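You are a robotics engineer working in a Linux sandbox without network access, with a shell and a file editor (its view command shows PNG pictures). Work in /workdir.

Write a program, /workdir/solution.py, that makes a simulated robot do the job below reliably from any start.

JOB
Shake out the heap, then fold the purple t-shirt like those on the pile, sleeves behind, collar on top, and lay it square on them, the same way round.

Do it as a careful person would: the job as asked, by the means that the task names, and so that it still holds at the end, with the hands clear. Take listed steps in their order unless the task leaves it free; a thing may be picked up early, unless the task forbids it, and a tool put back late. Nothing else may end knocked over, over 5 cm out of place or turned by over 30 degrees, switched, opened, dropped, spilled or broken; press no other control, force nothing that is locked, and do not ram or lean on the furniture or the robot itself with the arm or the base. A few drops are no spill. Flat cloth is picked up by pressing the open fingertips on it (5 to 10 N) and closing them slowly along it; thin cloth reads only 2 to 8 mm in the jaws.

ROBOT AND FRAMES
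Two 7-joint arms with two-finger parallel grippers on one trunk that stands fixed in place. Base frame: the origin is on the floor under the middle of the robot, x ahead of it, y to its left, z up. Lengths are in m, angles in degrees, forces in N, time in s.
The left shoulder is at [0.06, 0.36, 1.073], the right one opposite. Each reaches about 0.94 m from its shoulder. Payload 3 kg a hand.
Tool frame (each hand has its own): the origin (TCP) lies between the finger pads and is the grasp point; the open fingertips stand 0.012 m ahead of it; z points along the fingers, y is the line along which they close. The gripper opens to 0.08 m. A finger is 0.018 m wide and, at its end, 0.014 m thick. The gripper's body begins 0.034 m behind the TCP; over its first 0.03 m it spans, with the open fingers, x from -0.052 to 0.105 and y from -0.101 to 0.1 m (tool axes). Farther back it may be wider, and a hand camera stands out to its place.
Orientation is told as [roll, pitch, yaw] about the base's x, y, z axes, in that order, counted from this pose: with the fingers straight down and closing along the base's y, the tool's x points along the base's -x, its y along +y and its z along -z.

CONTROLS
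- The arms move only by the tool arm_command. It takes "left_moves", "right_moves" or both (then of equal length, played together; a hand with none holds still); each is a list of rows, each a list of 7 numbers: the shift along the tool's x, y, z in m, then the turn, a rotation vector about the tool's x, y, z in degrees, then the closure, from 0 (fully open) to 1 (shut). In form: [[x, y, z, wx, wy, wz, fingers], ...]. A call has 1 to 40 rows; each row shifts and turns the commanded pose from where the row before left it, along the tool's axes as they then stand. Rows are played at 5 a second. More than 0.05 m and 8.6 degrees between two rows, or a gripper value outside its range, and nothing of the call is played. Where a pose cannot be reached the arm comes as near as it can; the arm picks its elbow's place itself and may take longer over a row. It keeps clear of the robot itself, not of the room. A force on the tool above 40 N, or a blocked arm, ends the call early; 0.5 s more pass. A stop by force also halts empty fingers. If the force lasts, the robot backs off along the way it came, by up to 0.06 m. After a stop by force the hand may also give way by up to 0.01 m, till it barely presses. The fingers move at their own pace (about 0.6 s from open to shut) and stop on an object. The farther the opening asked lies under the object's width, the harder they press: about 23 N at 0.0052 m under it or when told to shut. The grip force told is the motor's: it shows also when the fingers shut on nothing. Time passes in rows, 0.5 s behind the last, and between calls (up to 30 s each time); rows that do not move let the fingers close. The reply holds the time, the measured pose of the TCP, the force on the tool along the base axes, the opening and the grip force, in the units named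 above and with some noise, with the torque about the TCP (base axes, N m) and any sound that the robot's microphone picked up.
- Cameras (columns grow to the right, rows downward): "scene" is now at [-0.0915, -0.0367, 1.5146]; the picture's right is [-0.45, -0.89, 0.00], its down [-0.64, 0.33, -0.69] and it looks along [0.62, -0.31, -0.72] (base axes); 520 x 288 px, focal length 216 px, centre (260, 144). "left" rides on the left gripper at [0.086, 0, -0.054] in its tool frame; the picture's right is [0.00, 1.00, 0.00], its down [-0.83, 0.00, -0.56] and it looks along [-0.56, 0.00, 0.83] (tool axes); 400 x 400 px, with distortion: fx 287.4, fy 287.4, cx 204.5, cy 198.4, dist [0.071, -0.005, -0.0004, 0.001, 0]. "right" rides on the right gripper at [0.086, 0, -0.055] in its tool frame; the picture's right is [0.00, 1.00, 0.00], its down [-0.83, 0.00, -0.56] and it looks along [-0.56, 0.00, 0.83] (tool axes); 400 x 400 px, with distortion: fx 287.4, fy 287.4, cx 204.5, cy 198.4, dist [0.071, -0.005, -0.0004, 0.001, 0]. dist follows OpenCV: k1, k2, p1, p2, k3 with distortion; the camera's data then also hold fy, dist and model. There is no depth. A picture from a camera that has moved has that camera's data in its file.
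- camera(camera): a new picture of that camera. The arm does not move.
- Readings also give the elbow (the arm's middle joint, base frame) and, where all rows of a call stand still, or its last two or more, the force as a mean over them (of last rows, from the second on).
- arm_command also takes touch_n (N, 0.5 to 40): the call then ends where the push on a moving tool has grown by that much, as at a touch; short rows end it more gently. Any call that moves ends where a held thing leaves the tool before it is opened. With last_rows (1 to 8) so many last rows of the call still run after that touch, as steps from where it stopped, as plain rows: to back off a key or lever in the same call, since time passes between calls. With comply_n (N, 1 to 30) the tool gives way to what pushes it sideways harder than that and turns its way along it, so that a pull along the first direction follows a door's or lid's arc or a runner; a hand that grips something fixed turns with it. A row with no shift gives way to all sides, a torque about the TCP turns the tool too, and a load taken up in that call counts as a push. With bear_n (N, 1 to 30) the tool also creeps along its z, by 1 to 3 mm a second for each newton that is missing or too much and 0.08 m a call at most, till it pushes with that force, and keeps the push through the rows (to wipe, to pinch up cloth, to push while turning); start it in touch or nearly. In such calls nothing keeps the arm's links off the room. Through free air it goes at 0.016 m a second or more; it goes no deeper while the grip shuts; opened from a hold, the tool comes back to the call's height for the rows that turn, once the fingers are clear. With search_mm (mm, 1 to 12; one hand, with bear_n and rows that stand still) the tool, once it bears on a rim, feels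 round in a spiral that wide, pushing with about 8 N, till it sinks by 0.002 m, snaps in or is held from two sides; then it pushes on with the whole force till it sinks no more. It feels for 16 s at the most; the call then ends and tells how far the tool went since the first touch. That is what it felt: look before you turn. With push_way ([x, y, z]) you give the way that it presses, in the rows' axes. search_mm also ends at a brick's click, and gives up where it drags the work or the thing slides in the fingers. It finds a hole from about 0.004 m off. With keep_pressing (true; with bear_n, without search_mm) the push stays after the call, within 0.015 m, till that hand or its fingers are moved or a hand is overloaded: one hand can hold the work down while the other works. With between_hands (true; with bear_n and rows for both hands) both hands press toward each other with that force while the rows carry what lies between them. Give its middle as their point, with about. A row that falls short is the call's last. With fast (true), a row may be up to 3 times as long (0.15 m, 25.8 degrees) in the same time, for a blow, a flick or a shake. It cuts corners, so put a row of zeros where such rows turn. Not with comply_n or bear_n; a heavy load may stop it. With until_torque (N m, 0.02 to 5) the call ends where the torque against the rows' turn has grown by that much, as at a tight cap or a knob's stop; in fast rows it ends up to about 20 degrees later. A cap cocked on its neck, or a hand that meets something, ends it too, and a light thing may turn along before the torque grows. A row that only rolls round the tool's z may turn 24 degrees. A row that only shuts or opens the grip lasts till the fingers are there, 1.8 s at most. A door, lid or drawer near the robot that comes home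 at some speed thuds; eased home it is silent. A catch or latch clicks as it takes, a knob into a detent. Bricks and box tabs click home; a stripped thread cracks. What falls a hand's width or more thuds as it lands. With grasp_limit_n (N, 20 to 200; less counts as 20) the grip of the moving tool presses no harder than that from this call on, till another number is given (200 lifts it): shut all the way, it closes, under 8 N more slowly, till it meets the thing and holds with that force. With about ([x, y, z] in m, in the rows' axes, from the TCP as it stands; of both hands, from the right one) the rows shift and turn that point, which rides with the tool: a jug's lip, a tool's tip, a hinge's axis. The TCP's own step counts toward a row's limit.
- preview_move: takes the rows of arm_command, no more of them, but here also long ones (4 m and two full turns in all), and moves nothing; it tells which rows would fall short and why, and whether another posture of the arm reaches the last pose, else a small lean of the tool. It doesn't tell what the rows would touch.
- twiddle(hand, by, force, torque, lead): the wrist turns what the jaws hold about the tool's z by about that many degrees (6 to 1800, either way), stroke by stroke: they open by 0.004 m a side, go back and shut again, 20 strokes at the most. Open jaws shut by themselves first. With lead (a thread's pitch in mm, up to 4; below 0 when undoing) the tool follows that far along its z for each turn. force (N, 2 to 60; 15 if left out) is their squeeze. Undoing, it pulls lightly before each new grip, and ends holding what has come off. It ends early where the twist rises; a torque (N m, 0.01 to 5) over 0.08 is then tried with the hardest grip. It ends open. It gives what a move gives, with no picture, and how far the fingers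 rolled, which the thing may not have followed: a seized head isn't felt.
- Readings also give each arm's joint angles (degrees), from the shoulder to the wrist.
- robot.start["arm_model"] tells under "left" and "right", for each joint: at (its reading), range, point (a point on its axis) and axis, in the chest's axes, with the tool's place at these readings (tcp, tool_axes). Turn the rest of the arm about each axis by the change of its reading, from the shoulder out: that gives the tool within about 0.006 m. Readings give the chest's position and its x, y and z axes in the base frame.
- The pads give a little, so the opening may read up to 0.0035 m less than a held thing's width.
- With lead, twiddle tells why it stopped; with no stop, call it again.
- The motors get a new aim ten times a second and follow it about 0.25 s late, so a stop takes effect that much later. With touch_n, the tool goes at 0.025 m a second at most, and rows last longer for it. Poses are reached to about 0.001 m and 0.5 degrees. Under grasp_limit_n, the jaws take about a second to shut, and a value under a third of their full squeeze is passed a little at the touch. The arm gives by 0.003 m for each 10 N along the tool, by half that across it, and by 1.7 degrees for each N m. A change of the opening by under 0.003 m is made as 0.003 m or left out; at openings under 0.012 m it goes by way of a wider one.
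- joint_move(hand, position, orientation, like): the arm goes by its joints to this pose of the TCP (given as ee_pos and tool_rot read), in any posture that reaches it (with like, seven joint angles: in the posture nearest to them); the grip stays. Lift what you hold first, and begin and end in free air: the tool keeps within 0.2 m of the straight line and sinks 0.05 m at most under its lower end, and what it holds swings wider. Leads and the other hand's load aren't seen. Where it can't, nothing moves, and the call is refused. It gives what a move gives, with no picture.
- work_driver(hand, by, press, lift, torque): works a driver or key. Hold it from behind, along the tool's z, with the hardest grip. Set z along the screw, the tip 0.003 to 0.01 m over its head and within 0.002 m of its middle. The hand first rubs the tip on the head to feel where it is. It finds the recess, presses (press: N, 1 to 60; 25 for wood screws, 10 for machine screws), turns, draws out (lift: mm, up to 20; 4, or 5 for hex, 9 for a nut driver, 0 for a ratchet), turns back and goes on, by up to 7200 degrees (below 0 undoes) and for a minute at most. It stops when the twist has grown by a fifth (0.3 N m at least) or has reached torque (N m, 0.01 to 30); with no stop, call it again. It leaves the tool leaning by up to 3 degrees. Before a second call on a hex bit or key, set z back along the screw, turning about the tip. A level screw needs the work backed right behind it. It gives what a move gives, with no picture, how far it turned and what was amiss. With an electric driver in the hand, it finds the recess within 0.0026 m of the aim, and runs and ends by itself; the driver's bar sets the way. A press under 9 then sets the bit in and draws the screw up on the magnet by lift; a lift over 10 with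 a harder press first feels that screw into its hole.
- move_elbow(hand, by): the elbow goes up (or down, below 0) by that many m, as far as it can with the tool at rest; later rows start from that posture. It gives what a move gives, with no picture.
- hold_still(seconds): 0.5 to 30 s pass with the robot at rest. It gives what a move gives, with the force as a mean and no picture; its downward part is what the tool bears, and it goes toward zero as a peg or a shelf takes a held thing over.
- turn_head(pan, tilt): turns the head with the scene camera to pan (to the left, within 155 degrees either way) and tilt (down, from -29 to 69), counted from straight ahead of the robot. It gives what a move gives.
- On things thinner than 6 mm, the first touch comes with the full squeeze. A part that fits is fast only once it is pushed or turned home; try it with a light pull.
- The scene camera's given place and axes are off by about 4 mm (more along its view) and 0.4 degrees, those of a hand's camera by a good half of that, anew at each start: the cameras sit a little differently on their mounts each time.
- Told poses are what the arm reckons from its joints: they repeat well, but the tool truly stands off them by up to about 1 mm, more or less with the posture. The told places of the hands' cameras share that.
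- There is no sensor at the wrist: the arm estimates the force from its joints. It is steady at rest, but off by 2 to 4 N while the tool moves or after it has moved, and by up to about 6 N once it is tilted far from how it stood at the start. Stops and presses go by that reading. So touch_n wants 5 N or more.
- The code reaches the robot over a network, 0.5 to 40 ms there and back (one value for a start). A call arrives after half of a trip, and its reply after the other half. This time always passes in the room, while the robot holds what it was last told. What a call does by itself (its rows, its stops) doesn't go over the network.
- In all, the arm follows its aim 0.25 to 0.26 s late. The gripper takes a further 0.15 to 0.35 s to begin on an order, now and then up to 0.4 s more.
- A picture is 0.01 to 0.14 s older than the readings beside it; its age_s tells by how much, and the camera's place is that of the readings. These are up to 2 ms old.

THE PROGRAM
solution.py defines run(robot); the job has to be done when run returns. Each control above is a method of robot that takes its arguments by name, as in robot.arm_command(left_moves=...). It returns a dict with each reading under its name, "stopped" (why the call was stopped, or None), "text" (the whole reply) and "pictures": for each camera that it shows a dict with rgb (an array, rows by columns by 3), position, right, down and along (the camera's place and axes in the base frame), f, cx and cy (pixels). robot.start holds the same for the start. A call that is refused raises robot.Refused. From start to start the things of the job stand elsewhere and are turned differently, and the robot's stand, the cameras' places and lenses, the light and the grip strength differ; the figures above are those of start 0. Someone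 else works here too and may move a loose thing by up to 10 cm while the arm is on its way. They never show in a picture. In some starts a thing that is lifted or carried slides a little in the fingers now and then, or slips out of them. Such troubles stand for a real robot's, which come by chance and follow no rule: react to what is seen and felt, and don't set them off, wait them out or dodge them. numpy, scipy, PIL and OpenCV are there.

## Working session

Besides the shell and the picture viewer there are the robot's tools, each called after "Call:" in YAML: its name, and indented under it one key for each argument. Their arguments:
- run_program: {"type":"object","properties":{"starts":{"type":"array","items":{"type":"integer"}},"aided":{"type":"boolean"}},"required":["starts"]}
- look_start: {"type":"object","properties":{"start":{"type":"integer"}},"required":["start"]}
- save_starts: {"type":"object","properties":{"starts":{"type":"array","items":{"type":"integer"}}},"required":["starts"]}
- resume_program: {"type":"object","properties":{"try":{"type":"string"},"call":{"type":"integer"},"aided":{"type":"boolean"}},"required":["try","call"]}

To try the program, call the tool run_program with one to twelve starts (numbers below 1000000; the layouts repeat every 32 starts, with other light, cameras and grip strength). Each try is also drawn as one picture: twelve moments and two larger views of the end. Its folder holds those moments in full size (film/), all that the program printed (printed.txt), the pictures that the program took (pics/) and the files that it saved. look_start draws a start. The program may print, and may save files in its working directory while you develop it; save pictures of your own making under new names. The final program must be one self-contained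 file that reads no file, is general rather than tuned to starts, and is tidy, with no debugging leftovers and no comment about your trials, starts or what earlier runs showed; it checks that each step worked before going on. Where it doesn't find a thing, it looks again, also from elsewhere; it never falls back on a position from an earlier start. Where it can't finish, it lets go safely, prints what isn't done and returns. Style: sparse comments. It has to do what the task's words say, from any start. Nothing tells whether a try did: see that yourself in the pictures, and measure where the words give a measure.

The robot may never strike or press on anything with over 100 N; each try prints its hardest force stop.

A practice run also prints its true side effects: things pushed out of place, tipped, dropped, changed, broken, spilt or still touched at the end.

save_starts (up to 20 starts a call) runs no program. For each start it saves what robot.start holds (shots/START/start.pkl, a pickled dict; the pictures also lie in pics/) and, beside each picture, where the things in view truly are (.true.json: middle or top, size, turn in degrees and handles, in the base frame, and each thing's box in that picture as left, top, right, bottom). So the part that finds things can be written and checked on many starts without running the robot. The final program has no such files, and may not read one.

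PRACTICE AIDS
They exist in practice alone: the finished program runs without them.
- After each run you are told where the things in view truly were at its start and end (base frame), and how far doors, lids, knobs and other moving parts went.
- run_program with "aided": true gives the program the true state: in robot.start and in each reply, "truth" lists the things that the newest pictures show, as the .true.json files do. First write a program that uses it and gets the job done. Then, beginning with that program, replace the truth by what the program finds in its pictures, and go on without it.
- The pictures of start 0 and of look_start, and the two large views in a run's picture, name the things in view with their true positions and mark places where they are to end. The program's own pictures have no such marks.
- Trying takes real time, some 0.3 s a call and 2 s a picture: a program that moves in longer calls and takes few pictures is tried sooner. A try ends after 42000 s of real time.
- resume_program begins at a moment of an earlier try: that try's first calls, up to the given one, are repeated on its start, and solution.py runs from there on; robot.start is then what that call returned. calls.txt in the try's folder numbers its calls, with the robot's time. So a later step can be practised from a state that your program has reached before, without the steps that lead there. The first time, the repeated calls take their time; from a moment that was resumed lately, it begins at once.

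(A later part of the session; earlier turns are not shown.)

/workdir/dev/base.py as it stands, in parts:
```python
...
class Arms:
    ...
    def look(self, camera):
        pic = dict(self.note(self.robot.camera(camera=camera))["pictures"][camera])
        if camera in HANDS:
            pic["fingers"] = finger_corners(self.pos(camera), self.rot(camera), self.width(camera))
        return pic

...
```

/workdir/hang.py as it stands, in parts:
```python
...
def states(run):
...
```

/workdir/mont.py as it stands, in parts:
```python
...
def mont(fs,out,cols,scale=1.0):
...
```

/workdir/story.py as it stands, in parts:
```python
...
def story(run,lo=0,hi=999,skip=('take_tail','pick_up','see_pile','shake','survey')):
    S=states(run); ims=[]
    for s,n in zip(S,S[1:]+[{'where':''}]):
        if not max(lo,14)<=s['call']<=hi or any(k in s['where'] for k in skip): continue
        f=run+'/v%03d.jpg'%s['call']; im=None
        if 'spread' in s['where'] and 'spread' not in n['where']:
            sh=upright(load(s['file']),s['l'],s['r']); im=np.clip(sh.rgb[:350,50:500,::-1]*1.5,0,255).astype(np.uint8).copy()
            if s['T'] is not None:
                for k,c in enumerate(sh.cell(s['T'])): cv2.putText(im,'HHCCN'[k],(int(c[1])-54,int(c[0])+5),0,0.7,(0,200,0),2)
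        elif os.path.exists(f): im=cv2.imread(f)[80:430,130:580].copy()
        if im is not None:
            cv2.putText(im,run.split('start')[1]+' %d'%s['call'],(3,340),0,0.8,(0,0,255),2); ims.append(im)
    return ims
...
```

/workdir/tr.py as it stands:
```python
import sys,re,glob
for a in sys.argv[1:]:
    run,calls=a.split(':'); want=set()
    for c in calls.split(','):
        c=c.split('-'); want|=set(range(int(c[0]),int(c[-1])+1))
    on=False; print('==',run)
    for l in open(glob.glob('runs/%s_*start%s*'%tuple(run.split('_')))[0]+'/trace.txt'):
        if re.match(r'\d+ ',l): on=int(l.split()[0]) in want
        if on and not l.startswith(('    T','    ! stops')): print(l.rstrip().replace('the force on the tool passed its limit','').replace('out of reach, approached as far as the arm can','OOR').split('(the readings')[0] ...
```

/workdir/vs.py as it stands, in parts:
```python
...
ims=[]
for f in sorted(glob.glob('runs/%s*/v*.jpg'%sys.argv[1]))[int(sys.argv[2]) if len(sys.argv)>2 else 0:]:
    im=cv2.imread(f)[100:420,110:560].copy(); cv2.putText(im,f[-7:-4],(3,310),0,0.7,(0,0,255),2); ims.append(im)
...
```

View /workdir/pics/m.png

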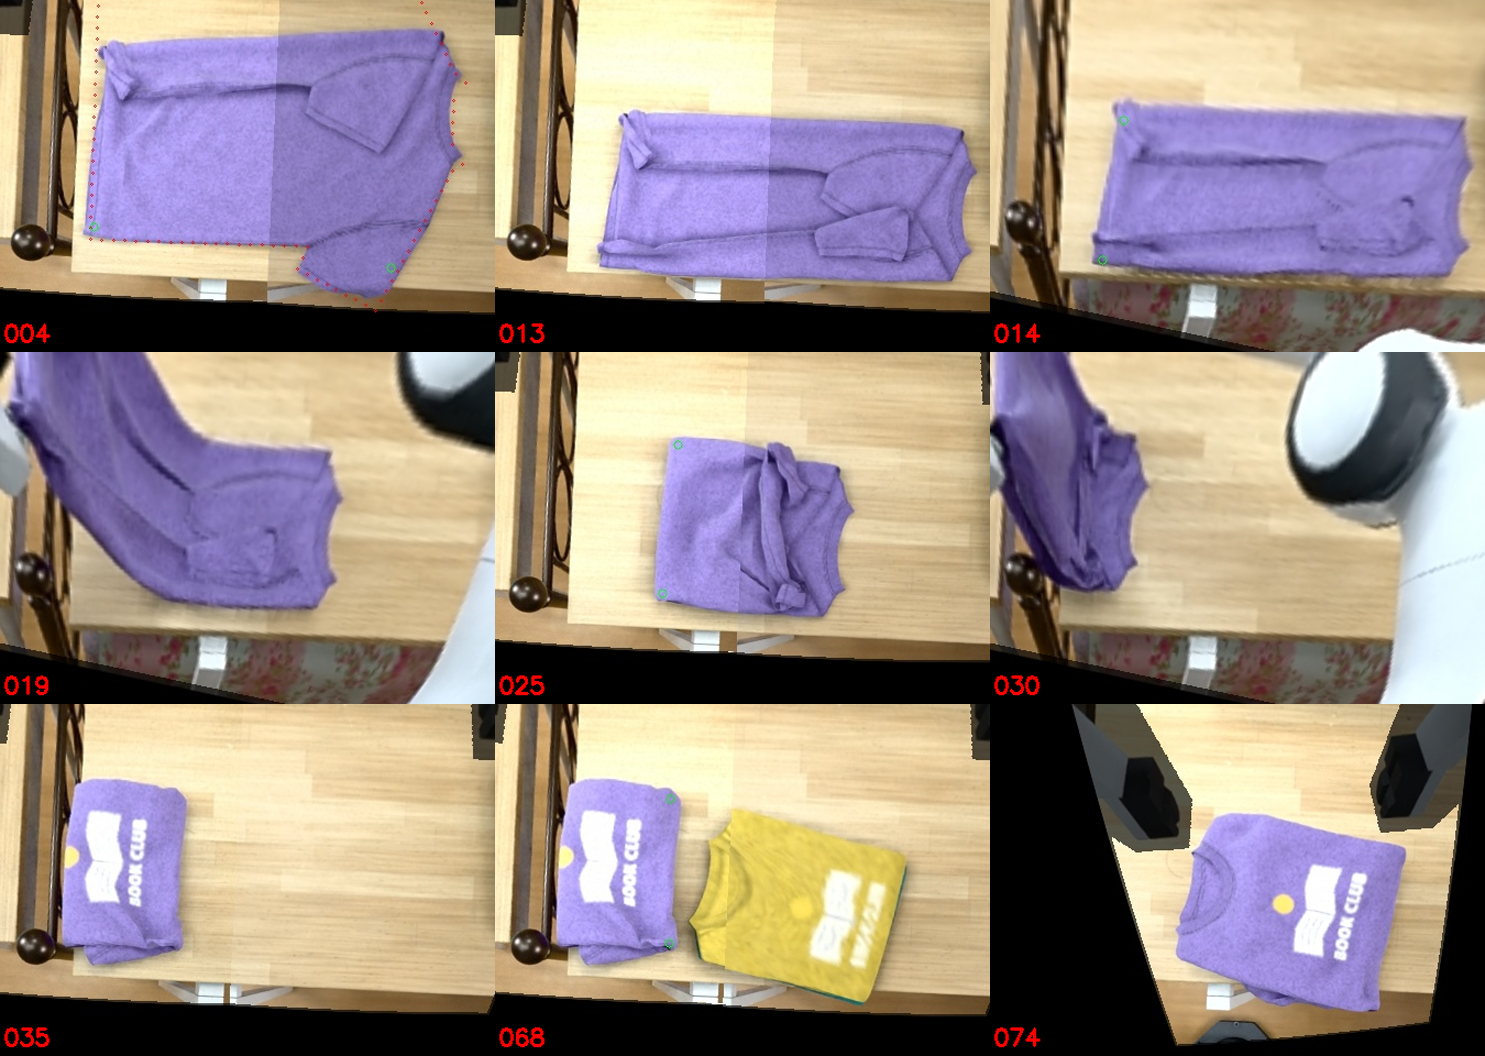

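```bash
cd /workdir && python3 tr.py 025_2:15-35,68-74 | sed 's/ e \[.*//' ; grep '    T' runs/025*/trace.txt | uniq | head -12; python3 - <<'EOF'
from hang import *
S={s['call']:s for s in states('runs/025_start2')}
ims=[]
for k,box in ((12,None),(19,(190,110,330,260)),(24,None),(30,(170,130,290,258)),(34,None),(74,None)):
    im=cv2.imread(S[k]['file'])
    if box: im=im[box[1]:box[3],box[0]:box[2]]
    ims.append(cv2.resize(im,(600,600),interpolation=cv2.INTER_CUBIC))
mont(ims,'pics/m.png',3,1.0)
EOF
```

```text
== 025_2
15 208.2 pinch<take_end<fold_across 07:49:43
    l [0.4764,0.026,0.7705] [-0,-12,-60] F [2.2,1.3,2] w 0.0394 0.3
    r [0.7281,-0.0164,0.7718] [0,-18,67] F [0.4,-1.1,5.8] w 0.0394 0.0
16 210.5 grip<pinch<take_end 07:51:14
    l [0.4765,0.0259,0.7668] [0,-12,-60] F [3.3,1.3,5.1] w 0.0031 10.2
    r [0.7279,-0.017,0.7714] [0,-18,67] F [0.4,-1.5,6.3] w 0.0048 30.5
17 212.2 grip<squeeze<pinch 07:52:16
    l [0.4765,0.0263,0.7668] [0,-12,-60] F [2.5,0.9,5.7] w 0.0031 11.0
    r [0.7275,-0.0174,0.7715] [0,-18,67] F [0.9,-2.2,4.6] w 0.0048 30.7
# corners [[-0.1258,-0.3214],[0.1277,-0.295]]
18 215.6 fold_across<back<persist 07:54:22
    l [0.4676,0.127,1.057] [0,-32,-63] F [2,1.1,-1.8] w 0.0027 10.0
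    r [0.7521,0.0867,1.056] [0,-32,67] F [1.1,-1.3,-0.7] w 0.0048 31.3
19 215.6 look<glance<fold_across ['scene']
# drawn 0.391 [-0.134,0.1535] [-0.1008,0.1801]
20 220.0 fold_across<back<persist 07:57:36
    l [0.4809,-0.2974,0.7898] [-0,-24,-63] F [2.4,1.4,0] w 0.0027 10.0
    r [0.7575,-0.283,0.7885] [0,-24,67] F [1.2,0.6,0.3] w 0.0048 30.5
21 221.7 release<fold_across<back 07:58:45
    l [0.4811,-0.2966,0.8701] [-0,-24,-63] F [2.8,0.5,0.1] w 0.0398 0.2
    r [0.7565,-0.283,0.8672] [0,-24,67] F [0.8,0.6,-1] w 0.0394 0.0
22 224.0 overview<double_back<back 07:59:13
    l [0.5508,-0.0219,1.198] [-0,8,-2] F [2.1,1.6,0.1] w 0.0799 0.0
    r [0.5362,-0.4027,1.199] [-0,8,-2] F [0.9,-0.4,1] w 0.0799 0.1
23 228.8 unwind<overview<double_back 07:59:18
    l [0.5506,-0.0215,1.198] [-0,8,-3] F [1.6,1.7,-1.2] w 0.0799 0.0
    r [0.5362,-0.4023,1.199] [-0,8,-2] F [0.5,0.4,0.7] w 0.0799 0.1
24 228.8 look<view<overview ['left']
25 228.8 look<view<overview ['right']
# box Frame([0.6309,-0.2418],-6.5) [0.3148,0.3476]
26 232.2 pinch<take_end<double_back 07:59:40
    l [0.5105,-0.0716,0.7759] [-0,-12,-64] F [2.9,0.7,0.3] w 0.0401 0.1
    r [0.7803,-0.1041,0.7765] [0,-18,63] F [-0.6,-0.1,3] w 0.0401 0.1
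27 234.9 grip<pinch<take_end 08:01:33
    l [0.5131,-0.0727,0.7686] [0,-12,-64] F [5.3,1.2,6.2] w 0.0065 10.7
    r [0.7801,-0.1034,0.7728] [1,-18,63] F [-3.2,-1.5,4.6] w 0.0071 3.9
28 236.6 grip<squeeze<pinch 08:02:41
    l [0.5131,-0.0727,0.7686] [-0,-12,-64] F [5.4,1.1,6.1] w 0.0065 10.1
    r [0.7798,-0.1037,0.7727] [1,-18,63] F [-2,-0.6,5.4] w 0.0071 3.8
# corners [[-0.1372,-0.1532],[0.1343,-0.156]]
29 239.8 double_back<back<persist 08:05:16
    l [0.5373,0.1629,0.9808] [-0,-30,-66] F [4.6,0.8,-0.7] w 0.0044 31.1
    r [0.8085,0.135,0.9805] [-12,-44,71] F [-2.2,-0.1,-1.7] w 0.0024 27.0
30 239.8 look<glance<double_back ['scene']
# drawn 0.2385
31 242.3 double_back<back<persist 08:07:15
    l [0.5158,-0.0483,0.7943] [0,-22,-66] F [2.7,0.1,0.9] w 0.0044 30.4
    r [0.7838,-0.0826,0.7939] [0,-22,63] F [-3.1,0.8,-0.7] w 0.0024 27.3
32 244.3 release<double_back<back 08:08:41
    l [0.5149,-0.049,0.8737] [0,-22,-66] F [2,1.8,-0.3] w 0.0405 0.1
    r [0.7835,-0.0823,0.8732] [-0,-22,63] F [0.9,0.5,-0.7] w 0.0405 0.1
33 246.6 overview<see_doubled<stack 08:08:43
    l [0.5531,-0.0025,1.199] [0,8,-2] F [2.8,1.1,0.4] w 0.0799 0.1
    r [0.5363,-0.3813,1.2] [0,8,-2] F [-0.3,0,0.6] w 0.0799 0.0
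34 246.6 look<view<overview ['left']
35 246.6 look<view<overview ['right']
# box Frame([0.645,0.0076],-1.5) [0.3367,0.2222]
# berth Frame([0.6311,-0.1136],-6.5) 10 Frame([0.5751,-0.3086],73.5)
68 316.6 look<view<overview ['right']
# box Frame([0.6452,0.0087],-1.4) [0.3371,0.2239]
69 320.7 pinch<take_end<stack 08:11:31
    l [0.514,-0.0846,0.7821] [0,-12,-64] F [1.6,0,-0.1] w 0.0401 0.1
    r [0.7786,-0.0889,0.7816] [0,-0,63] F [-0.3,-0.5,3.9] w 0.0401 0.0
70 323.8 grip<pinch<take_end 08:14:10
    l [0.5156,-0.0865,0.7712] [0,-12,-64] F [3.7,1.4,6] w 0.0058 21.0
    r [0.7784,-0.0891,0.7747] [-0,-0,64] F [-0.5,-1.3,2.2] w 0.0024 17.1
# corners [[-0.1176,-0.0144],[0.1429,-0.0421]]
71 328.3 stack<back<persist 08:17:34
    l [0.4077,-0.4469,0.8226] [4,-42,-77] F [3,1.4,-0.2] w 0.0058 20.8
    r [0.6619,-0.5136,0.8244] [0,-18,55] F [3,0.2,1] w 0.0024 17.3
72 330.1 release<stack<back 08:18:43
    l [0.4077,-0.4475,0.9017] [4,-42,-77] F [1.5,1.3,-0.6] w 0.0398 0.0
    r [0.6619,-0.5143,0.904] [0,-18,55] F [1.1,-1.6,0] w 0.0405 0.1
73 334.1 judge<back<persist 08:18:47
    l [0.4797,0.1806,1.047] [-0,-0,-50] F [2.3,0.6,0.6] w 0.0775 0.1
    r [0.5209,-0.3202,1.129] [0,15,5] F [0.7,-1.1,0.4] w 0.0799 0.0
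74 334.1 look<view<judge ['right']
# judge [[0.033,0.0033],[0.0169,0.0231]] 0.8527 True
# TROUBLE the shirt does not lie neatly on the pile
    T [[0.526,0.082,0.764],[0.792,-0.016,0.776],[0.689,-0.476,0.761],[0.409,-0.456,0.722]] [0.74,-0.587,0.752] 0.74
    T [[0.492,0.044,0.781],[0.665,-0.056,0.776],[0.525,-0.506,0.755],[0.5,-0.518,0.767]] [0.566,-0.621,0.752] 0.54
    T [[0.477,0.135,1.039],[0.696,0.057,1.035],[0.562,-0.248,0.756],[0.537,-0.259,0.767]] [0.601,-0.365,0.752] 0.41
    T [[0.493,-0.286,0.791],[0.704,-0.338,0.76],[0.559,-0.276,0.755],[0.536,-0.29,0.759]] [0.594,-0.393,0.752] 0.29
    T [[0.531,0.027,0.779],[0.74,0.027,0.759],[0.6,0.093,0.758],[0.575,0.078,0.76]] [0.631,-0.025,0.752] 0.17
    T [[0.499,0.014,0.763],[0.737,0.023,0.759],[0.597,0.086,0.755],[0.572,0.067,0.759]] [0.628,-0.03,0.752] 0.19
    T [[0.437,-0.243,0.727],[0.692,-0.248,0.797],[0.534,-0.23,0.812],[0.51,-0.209,0.79]] [0.611,-0.128,0.79] 0.33
    T [[0.432,-0.322,0.725],[0.674,-0.413,0.797],[0.529,-0.348,0.812],[0.512,-0.321,0.79]] [0.632,-0.275,0.79] 0.34
    T [[0.51,-0.309,0.753],[0.721,-0.494,0.797],[0.604,-0.387,0.812],[0.597,-0.356,0.79]] [0.725,-0.349,0.79] 0.34
    T [[0.701,-0.495,0.751],[0.784,-0.743,0.797],[0.739,-0.59,0.812],[0.749,-0.56,0.79]] [0.862,-0.621,0.79] 0.33
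    T [[0.707,-0.509,0.751],[0.789,-0.765,0.797],[0.746,-0.612,0.812],[0.756,-0.582,0.79]] [0.868,-0.644,0.79] 0.33
```

View /workdir/pics/m.png

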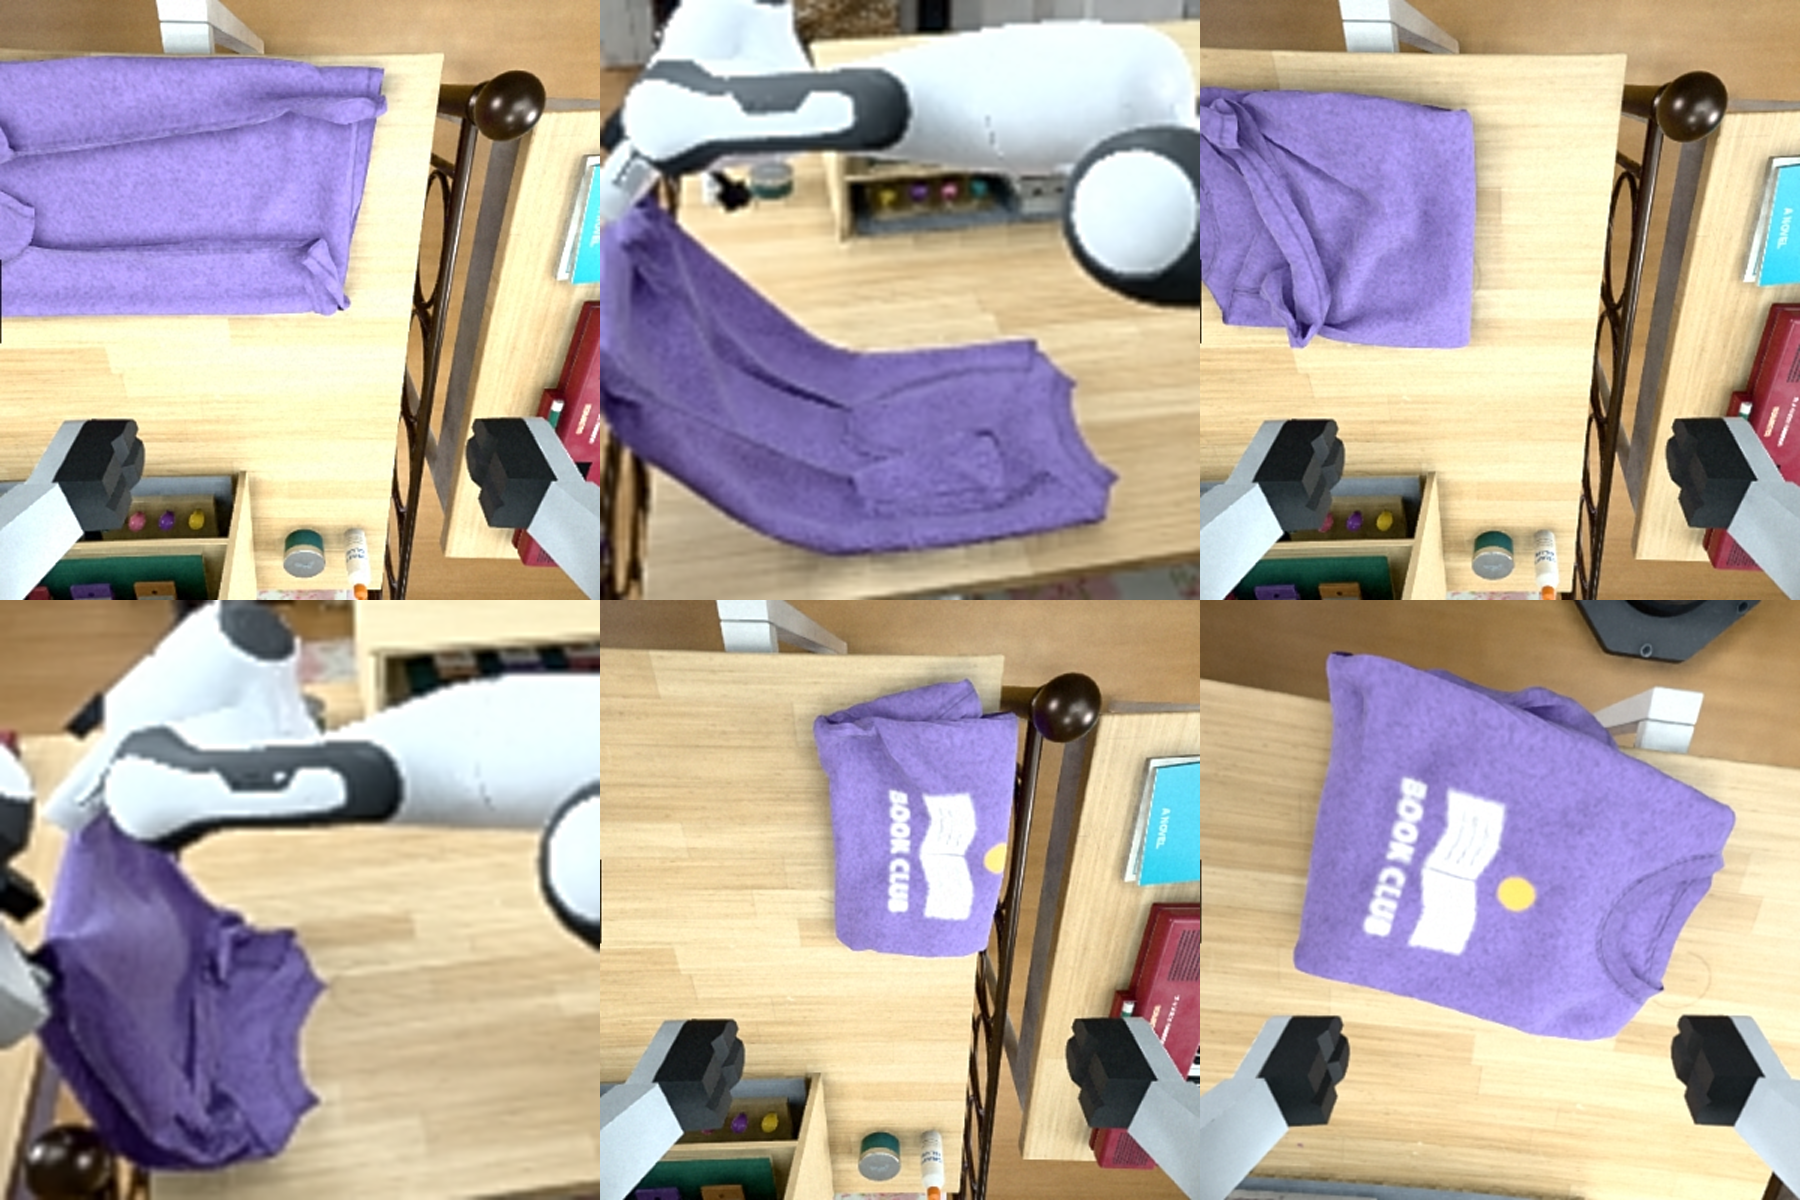

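View /workdir/runs/025_start2/film.png

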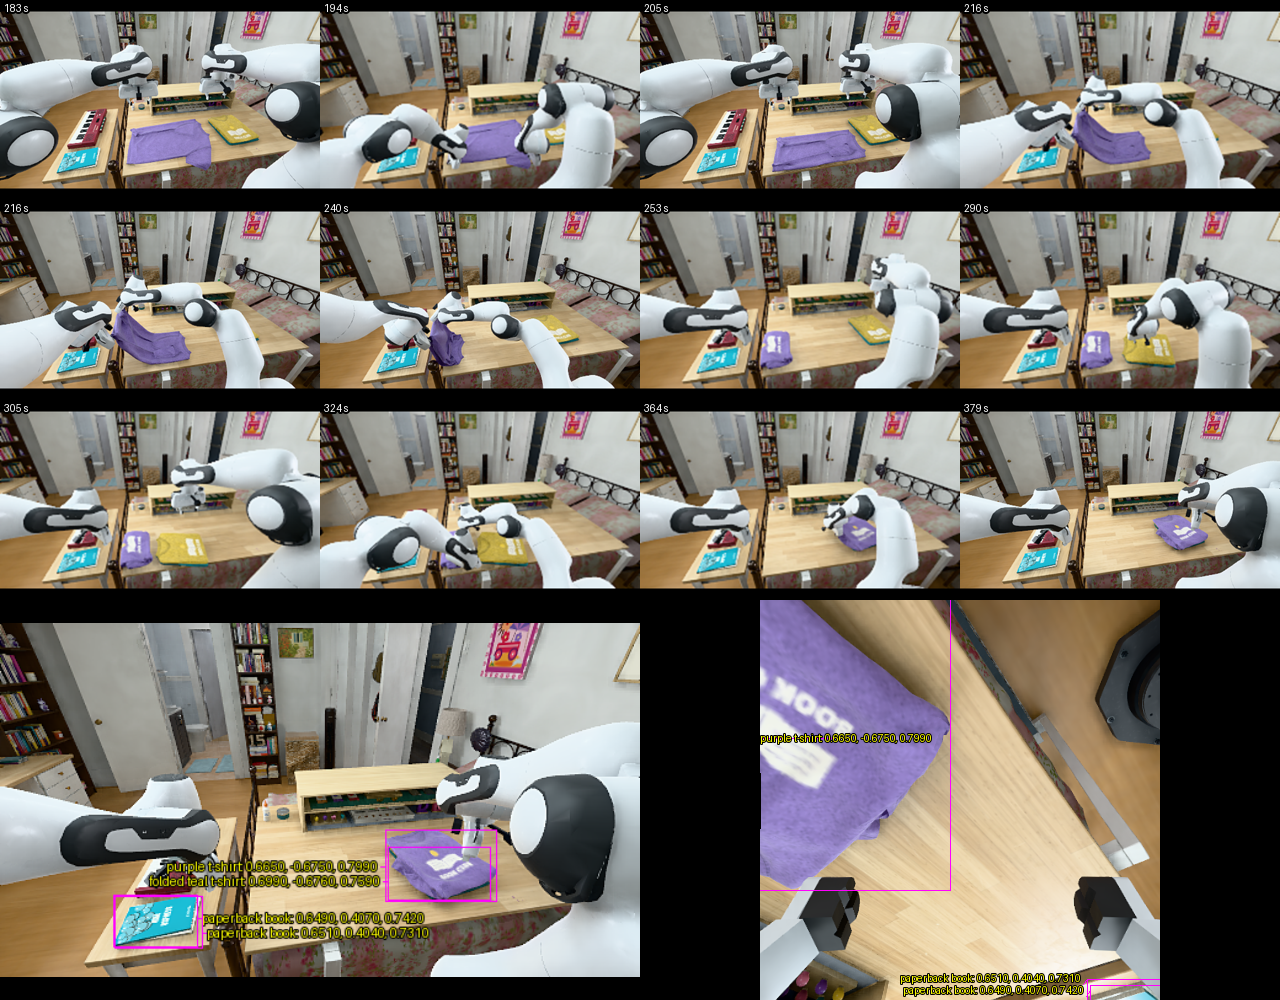

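```bash
cd /workdir && cat dev/x1.py dev/x2.py dev/x3.py | grep -v '^$' | cut -c1-220; ls runs | tr '\n' ' '; nproc; uptime; python3 - <<'EOF'
from tools import *
ims=[]
for r in ('019','020','021','022'):
  for d in sorted(glob.glob('runs/%s*'%r))[:1]:
    fs=sorted(glob.glob(d+'/v*.jpg'))
    for f in fs[-4:]:
        im=cv2.imread(f)[100:420,110:560].copy(); cv2.putText(im,r+' '+f[-7:-4],(3,310),0,0.9,(0,0,255),2); ims.append(im)
    while len(ims)%4: ims.append(ims[0]*0)
mont(ims,'pics/m.png',4,0.7)
EOF
```

```text
def run(robot):
    job = Job(robot)
    job.survey()
    for attempt in range(2):
        try:
            a, b, printed = job.open_out()
            shirt, held, good = job.near_side(job.lay_out(a, b, True))
            break
        except Trouble as trouble:
            print("not done:", trouble)
            if job.state["time"] > 62: break
            job.release("left", rise=0.02)
    job.look("scene")
def run(robot):
    job = Job(robot)
    job.survey()
    job.park_pile()
    job.pick_up()
    job.path(dict(right=(job.pos("right") + UP * 0.5,)), dict(right=job.pose("right", job.spot(0.5, 0.45, 0.45), 10, 50)),
             dict(right=job.pose("right", job.spot(0.52, 0.45, 0.2), 10, 50), speed=0.2))
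    job.release("right")
    shape = []
    def view(*hands, height=0.004):
        sheet = Bench.view(job, *hands, height=height)
        if shape:
            sheet.rgb[:] = (220, 190, 140); sheet.seen[:] = True
            cv2.fillPoly(sheet.rgb, [sheet.cell(shape[0])[:, ::-1].astype(np.int32)], (130, 100, 190))
        return sheet
    job.view = view
    job.check = lambda *h: None
    play = job.play
    def soft(*a, **k):
        t = time.time()
        try: return play(*a, **k)
        except Trouble as e: print(CALLS[0], e)
        finally: dbg("real", time.time() - t)
    job.play = soft
    shirt = Frame(job.table.place([0.143, job.hem_line]), job.table.heading + 5)
    shape[:] = [shirt.place([[-0.138, 0], [0.138, 0], [0.138, 0.63], [-0.138, 0.63]])]
    ec = job.end_corners
    def corners(sheet, s, end):
        try: return ec(sheet, s, end)
        except Trouble: return {h: [0, 0.27] for h in HANDS}
    job.end_corners = corners
    job.fold_across(shirt)
    shape[:] = [shirt.place([[-0.138, -0.035], [0.138, -0.035], [0.138, 0.285], [0.07, 0.325], [-0.07, 0.325], [-0.138, 0.285]])]
    job.stack(shirt)
    job.topped = True; job.return_pile()
def run(robot):
    global TT
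    import re
    job = Job(robot)
    job.survey()
    H = job.table.heading + 5
    for swing in (35, 65):
        job.overview(swing=swing)
        pl = job.spot(0.03, job.hem_line + 0.015, 0.07); pr = pl + at(0.235 * way(H), 0)
        job.move(left=(pl + [0, 0.09, 0.1], aim(-45)), right=job.pose("right", pr + [0, -0.09, 0.1], 40, 12))
        for lh, lt in ((-58, 0), (-58, 12), (-70, 12), (-70, 18)):
            out = []
            for rh, rt in ((0, 12), (28, 12), (50, 18), (75, 18)):
                G = {"left": (pl, aim(H + lh, lt)), "right": (pr, lean("right", pr, aim(H + rh, rt), REACH + 0.012))}
                rows = {h + "_moves": [[*map(float, job.rot(h).T @ (p + [-0.03 * (h == "left"), 0, 0] - job.pos(h))), *map(float, Rot.from_matrix(job.rot(h).T @ R).as_rotvec(degrees=True)), 0.45]]
                        + [[*map(float, R.T @ [0.01 * (h == "left"), 0, 0]), 0, 0, 0, 0.45]] * 10 for h, (p, R) in G.items()}
                t = robot.preview_move(**rows)["text"]; m = re.search(r"rows? (\d+)", t)
                out.append((int(m[1]) - 4 if m else 9, "meet" in t))
            dbg("preview", swing, lh, lt, job.lack(at(pl, job.top + TIP), G["left"][1]), out)
    job.move(left=job.rest("left"))
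    for TT in (0, 0, 7, 7):
        dbg("case", TT)
        try:
            job.see_pile(job.drag(np.array([0.57, -0.68])))
            job.push([(0, 0.16, 0)], TT)
        except (Trouble, robot.Refused) as e:
            print(TT, e)
            job.move(right=(job.pos("right") + [-0.02, 0, 0.1],))
        job.see_pile(Frame([0.68, -0.68], job.pile.heading))
002_start1 004_start0 005_start0 005_start1 005_start6 005_start9 006_start9 007_start0 007_start1 007_start10 007_start11 007_start2 007_start3 007_start4 007_start5 007_start6 007_start7 007_start8 007_start9 008_start0 008_start1 008_start2 008_start4 008_start8 008_start9 009_start2 009_start9 010_start0 010_start1 010_start2 010_start4 010_start8 010_start9 011_start0 011_start1 011_start10 011_start11 011_start2 011_start3 011_start4 011_start5 011_start6 011_start7 011_start8 011_start9 012_start0 012_start1 012_start2 012_start4 012_start5 012_start8 013_start0 013_start4 013_start9 014_start0 014_start2 014_start4 014_start9 015_start4 016_start0 016_start4 016_start7 016_start9 017_start4 017_start9 018_start0 018_start1 018_start3 018_start4 018_start6 018_start7 019_start2 020_start2 021_start2 022_start2 023_start2 024_start11 024_start14 024_start2 024_start27 024_start29 024_start9 025_start2 2
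 08:36:52 up  9:56,  0 users,  load average: 0.02, 0.01, 0.00
```

View /workdir/pics/m.png

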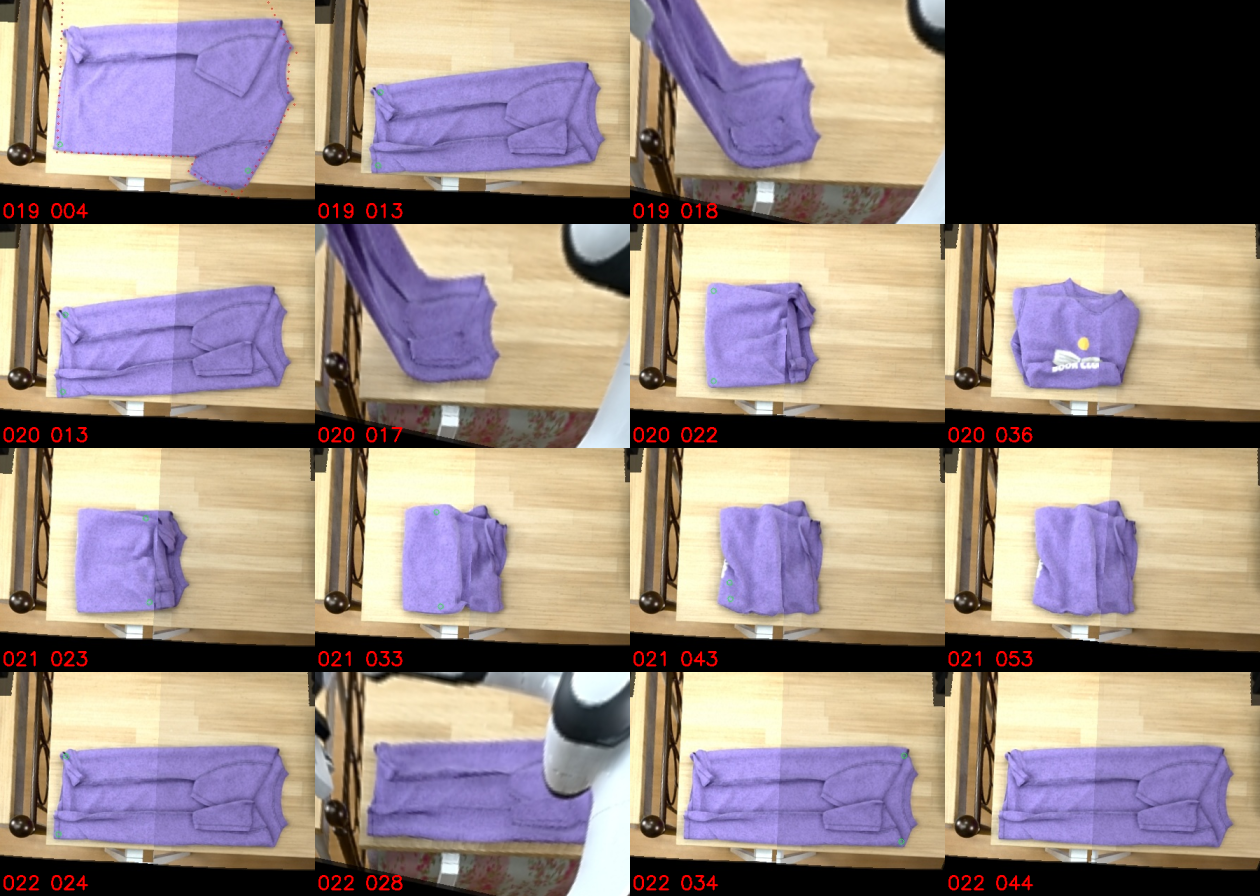

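```bash
cd /workdir && grep -h '^# flat' runs/018*/trace.txt | cut -c1-190; python3 - <<'EOF'
from hang import *
ims=[]
for d in sorted(glob.glob('runs/018*')):
    txt=open(d+'/trace.txt').read()
    for m in re.finditer(r'\n(\d+) \S+ look[^\n]*\n(?:    T[^\n]*\n)*# (flat|strip)',txt):
        f=d+'/v%03d.jpg'%int(m.group(1))
        im=cv2.imread(f)[90:420,110:580].copy(); cv2.putText(im,d[-1]+' '+f[-7:-4],(3,320),0,0.9,(0,0,255),2); ims.append(im)
mont(ims,'pics/m.png',4,0.85)
EOF
```

```text
# flat Frame([0.7179,0.0424],0.2) Frame([0.6824,0.0201],-2.1) [0.0022,0.0101,0.0363] [0.2149,0.218,0.2189,0.2175,0.214,0.21] 0
# flat Frame([0.7179,0.0424],0.2) Frame([0.7319,0.036],-3.6) [0.0031,0.0208,0.0275] [0.1476,0.1521,0.1584,0.163,0.1669,0.1731] 1881
# flat Frame([0.7179,0.0424],0.2) Frame([0.7281,0.0361],-2.7) [0.0021,0.0227,0.0263] [0.1457,0.1483,0.151,0.1557,0.1603,0.1668] 0
# flat Frame([0.7019,0.1168],7.2) Frame([0.6549,0.1034],3.7) [0.0049,0.0153,0.0393] [0.2279,0.2321,0.2377,0.237,0.2447,0.232] 2481
# flat Frame([0.7019,0.1168],7.2) Frame([0.7023,0.1185],5.0) [0.0027,0.0183,0.0231] [0.1441,0.1464,0.1492,0.1583,0.1654,0.1809] 0
# flat Frame([0.7019,0.1168],7.2) Frame([0.7011,0.1132],5.4) [0.0037,0.021,0.025] [0.1484,0.1541,0.1584,0.1605,0.1686,0.1782] 1531
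# flat Frame([0.7019,0.1168],7.2) Frame([0.6832,0.108],8.3) [0.0033,0.0125,0.0169] [0.1569,0.1559,0.1568,0.1549,0.1581,0.1635] 0
# flat Frame([0.6827,0.0741],2.0) Frame([0.6344,0.0477],0.8) [0.0037,0.0123,0.0432] [0.2265,0.2227,0.2278,0.232,0.2292,0.2138] 2844
# flat Frame([0.6827,0.0741],2.0) Frame([0.6856,0.0748],-1.0) [0.0042,0.0247,0.0303] [0.1464,0.152,0.1577,0.1633,0.169,0.1767] 0
# flat Frame([0.6827,0.0741],2.0) Frame([0.6768,0.0646],-0.2) [0.0048,0.0232,0.0256] [0.1516,0.154,0.1584,0.1588,0.1672,0.1756] 1731
# flat Frame([0.6827,0.0741],2.0) Frame([0.6767,0.0771],-0.2) [0.0036,0.0229,0.0272] [0.1517,0.154,0.1583,0.1606,0.1648,0.1751] 0
# flat Frame([0.6827,0.0741],2.0) Frame([0.68,0.0682],-0.2) [0.0038,0.0223,0.0273] [0.1462,0.1446,0.1449,0.1473,0.1556,0.1639] 1614
```

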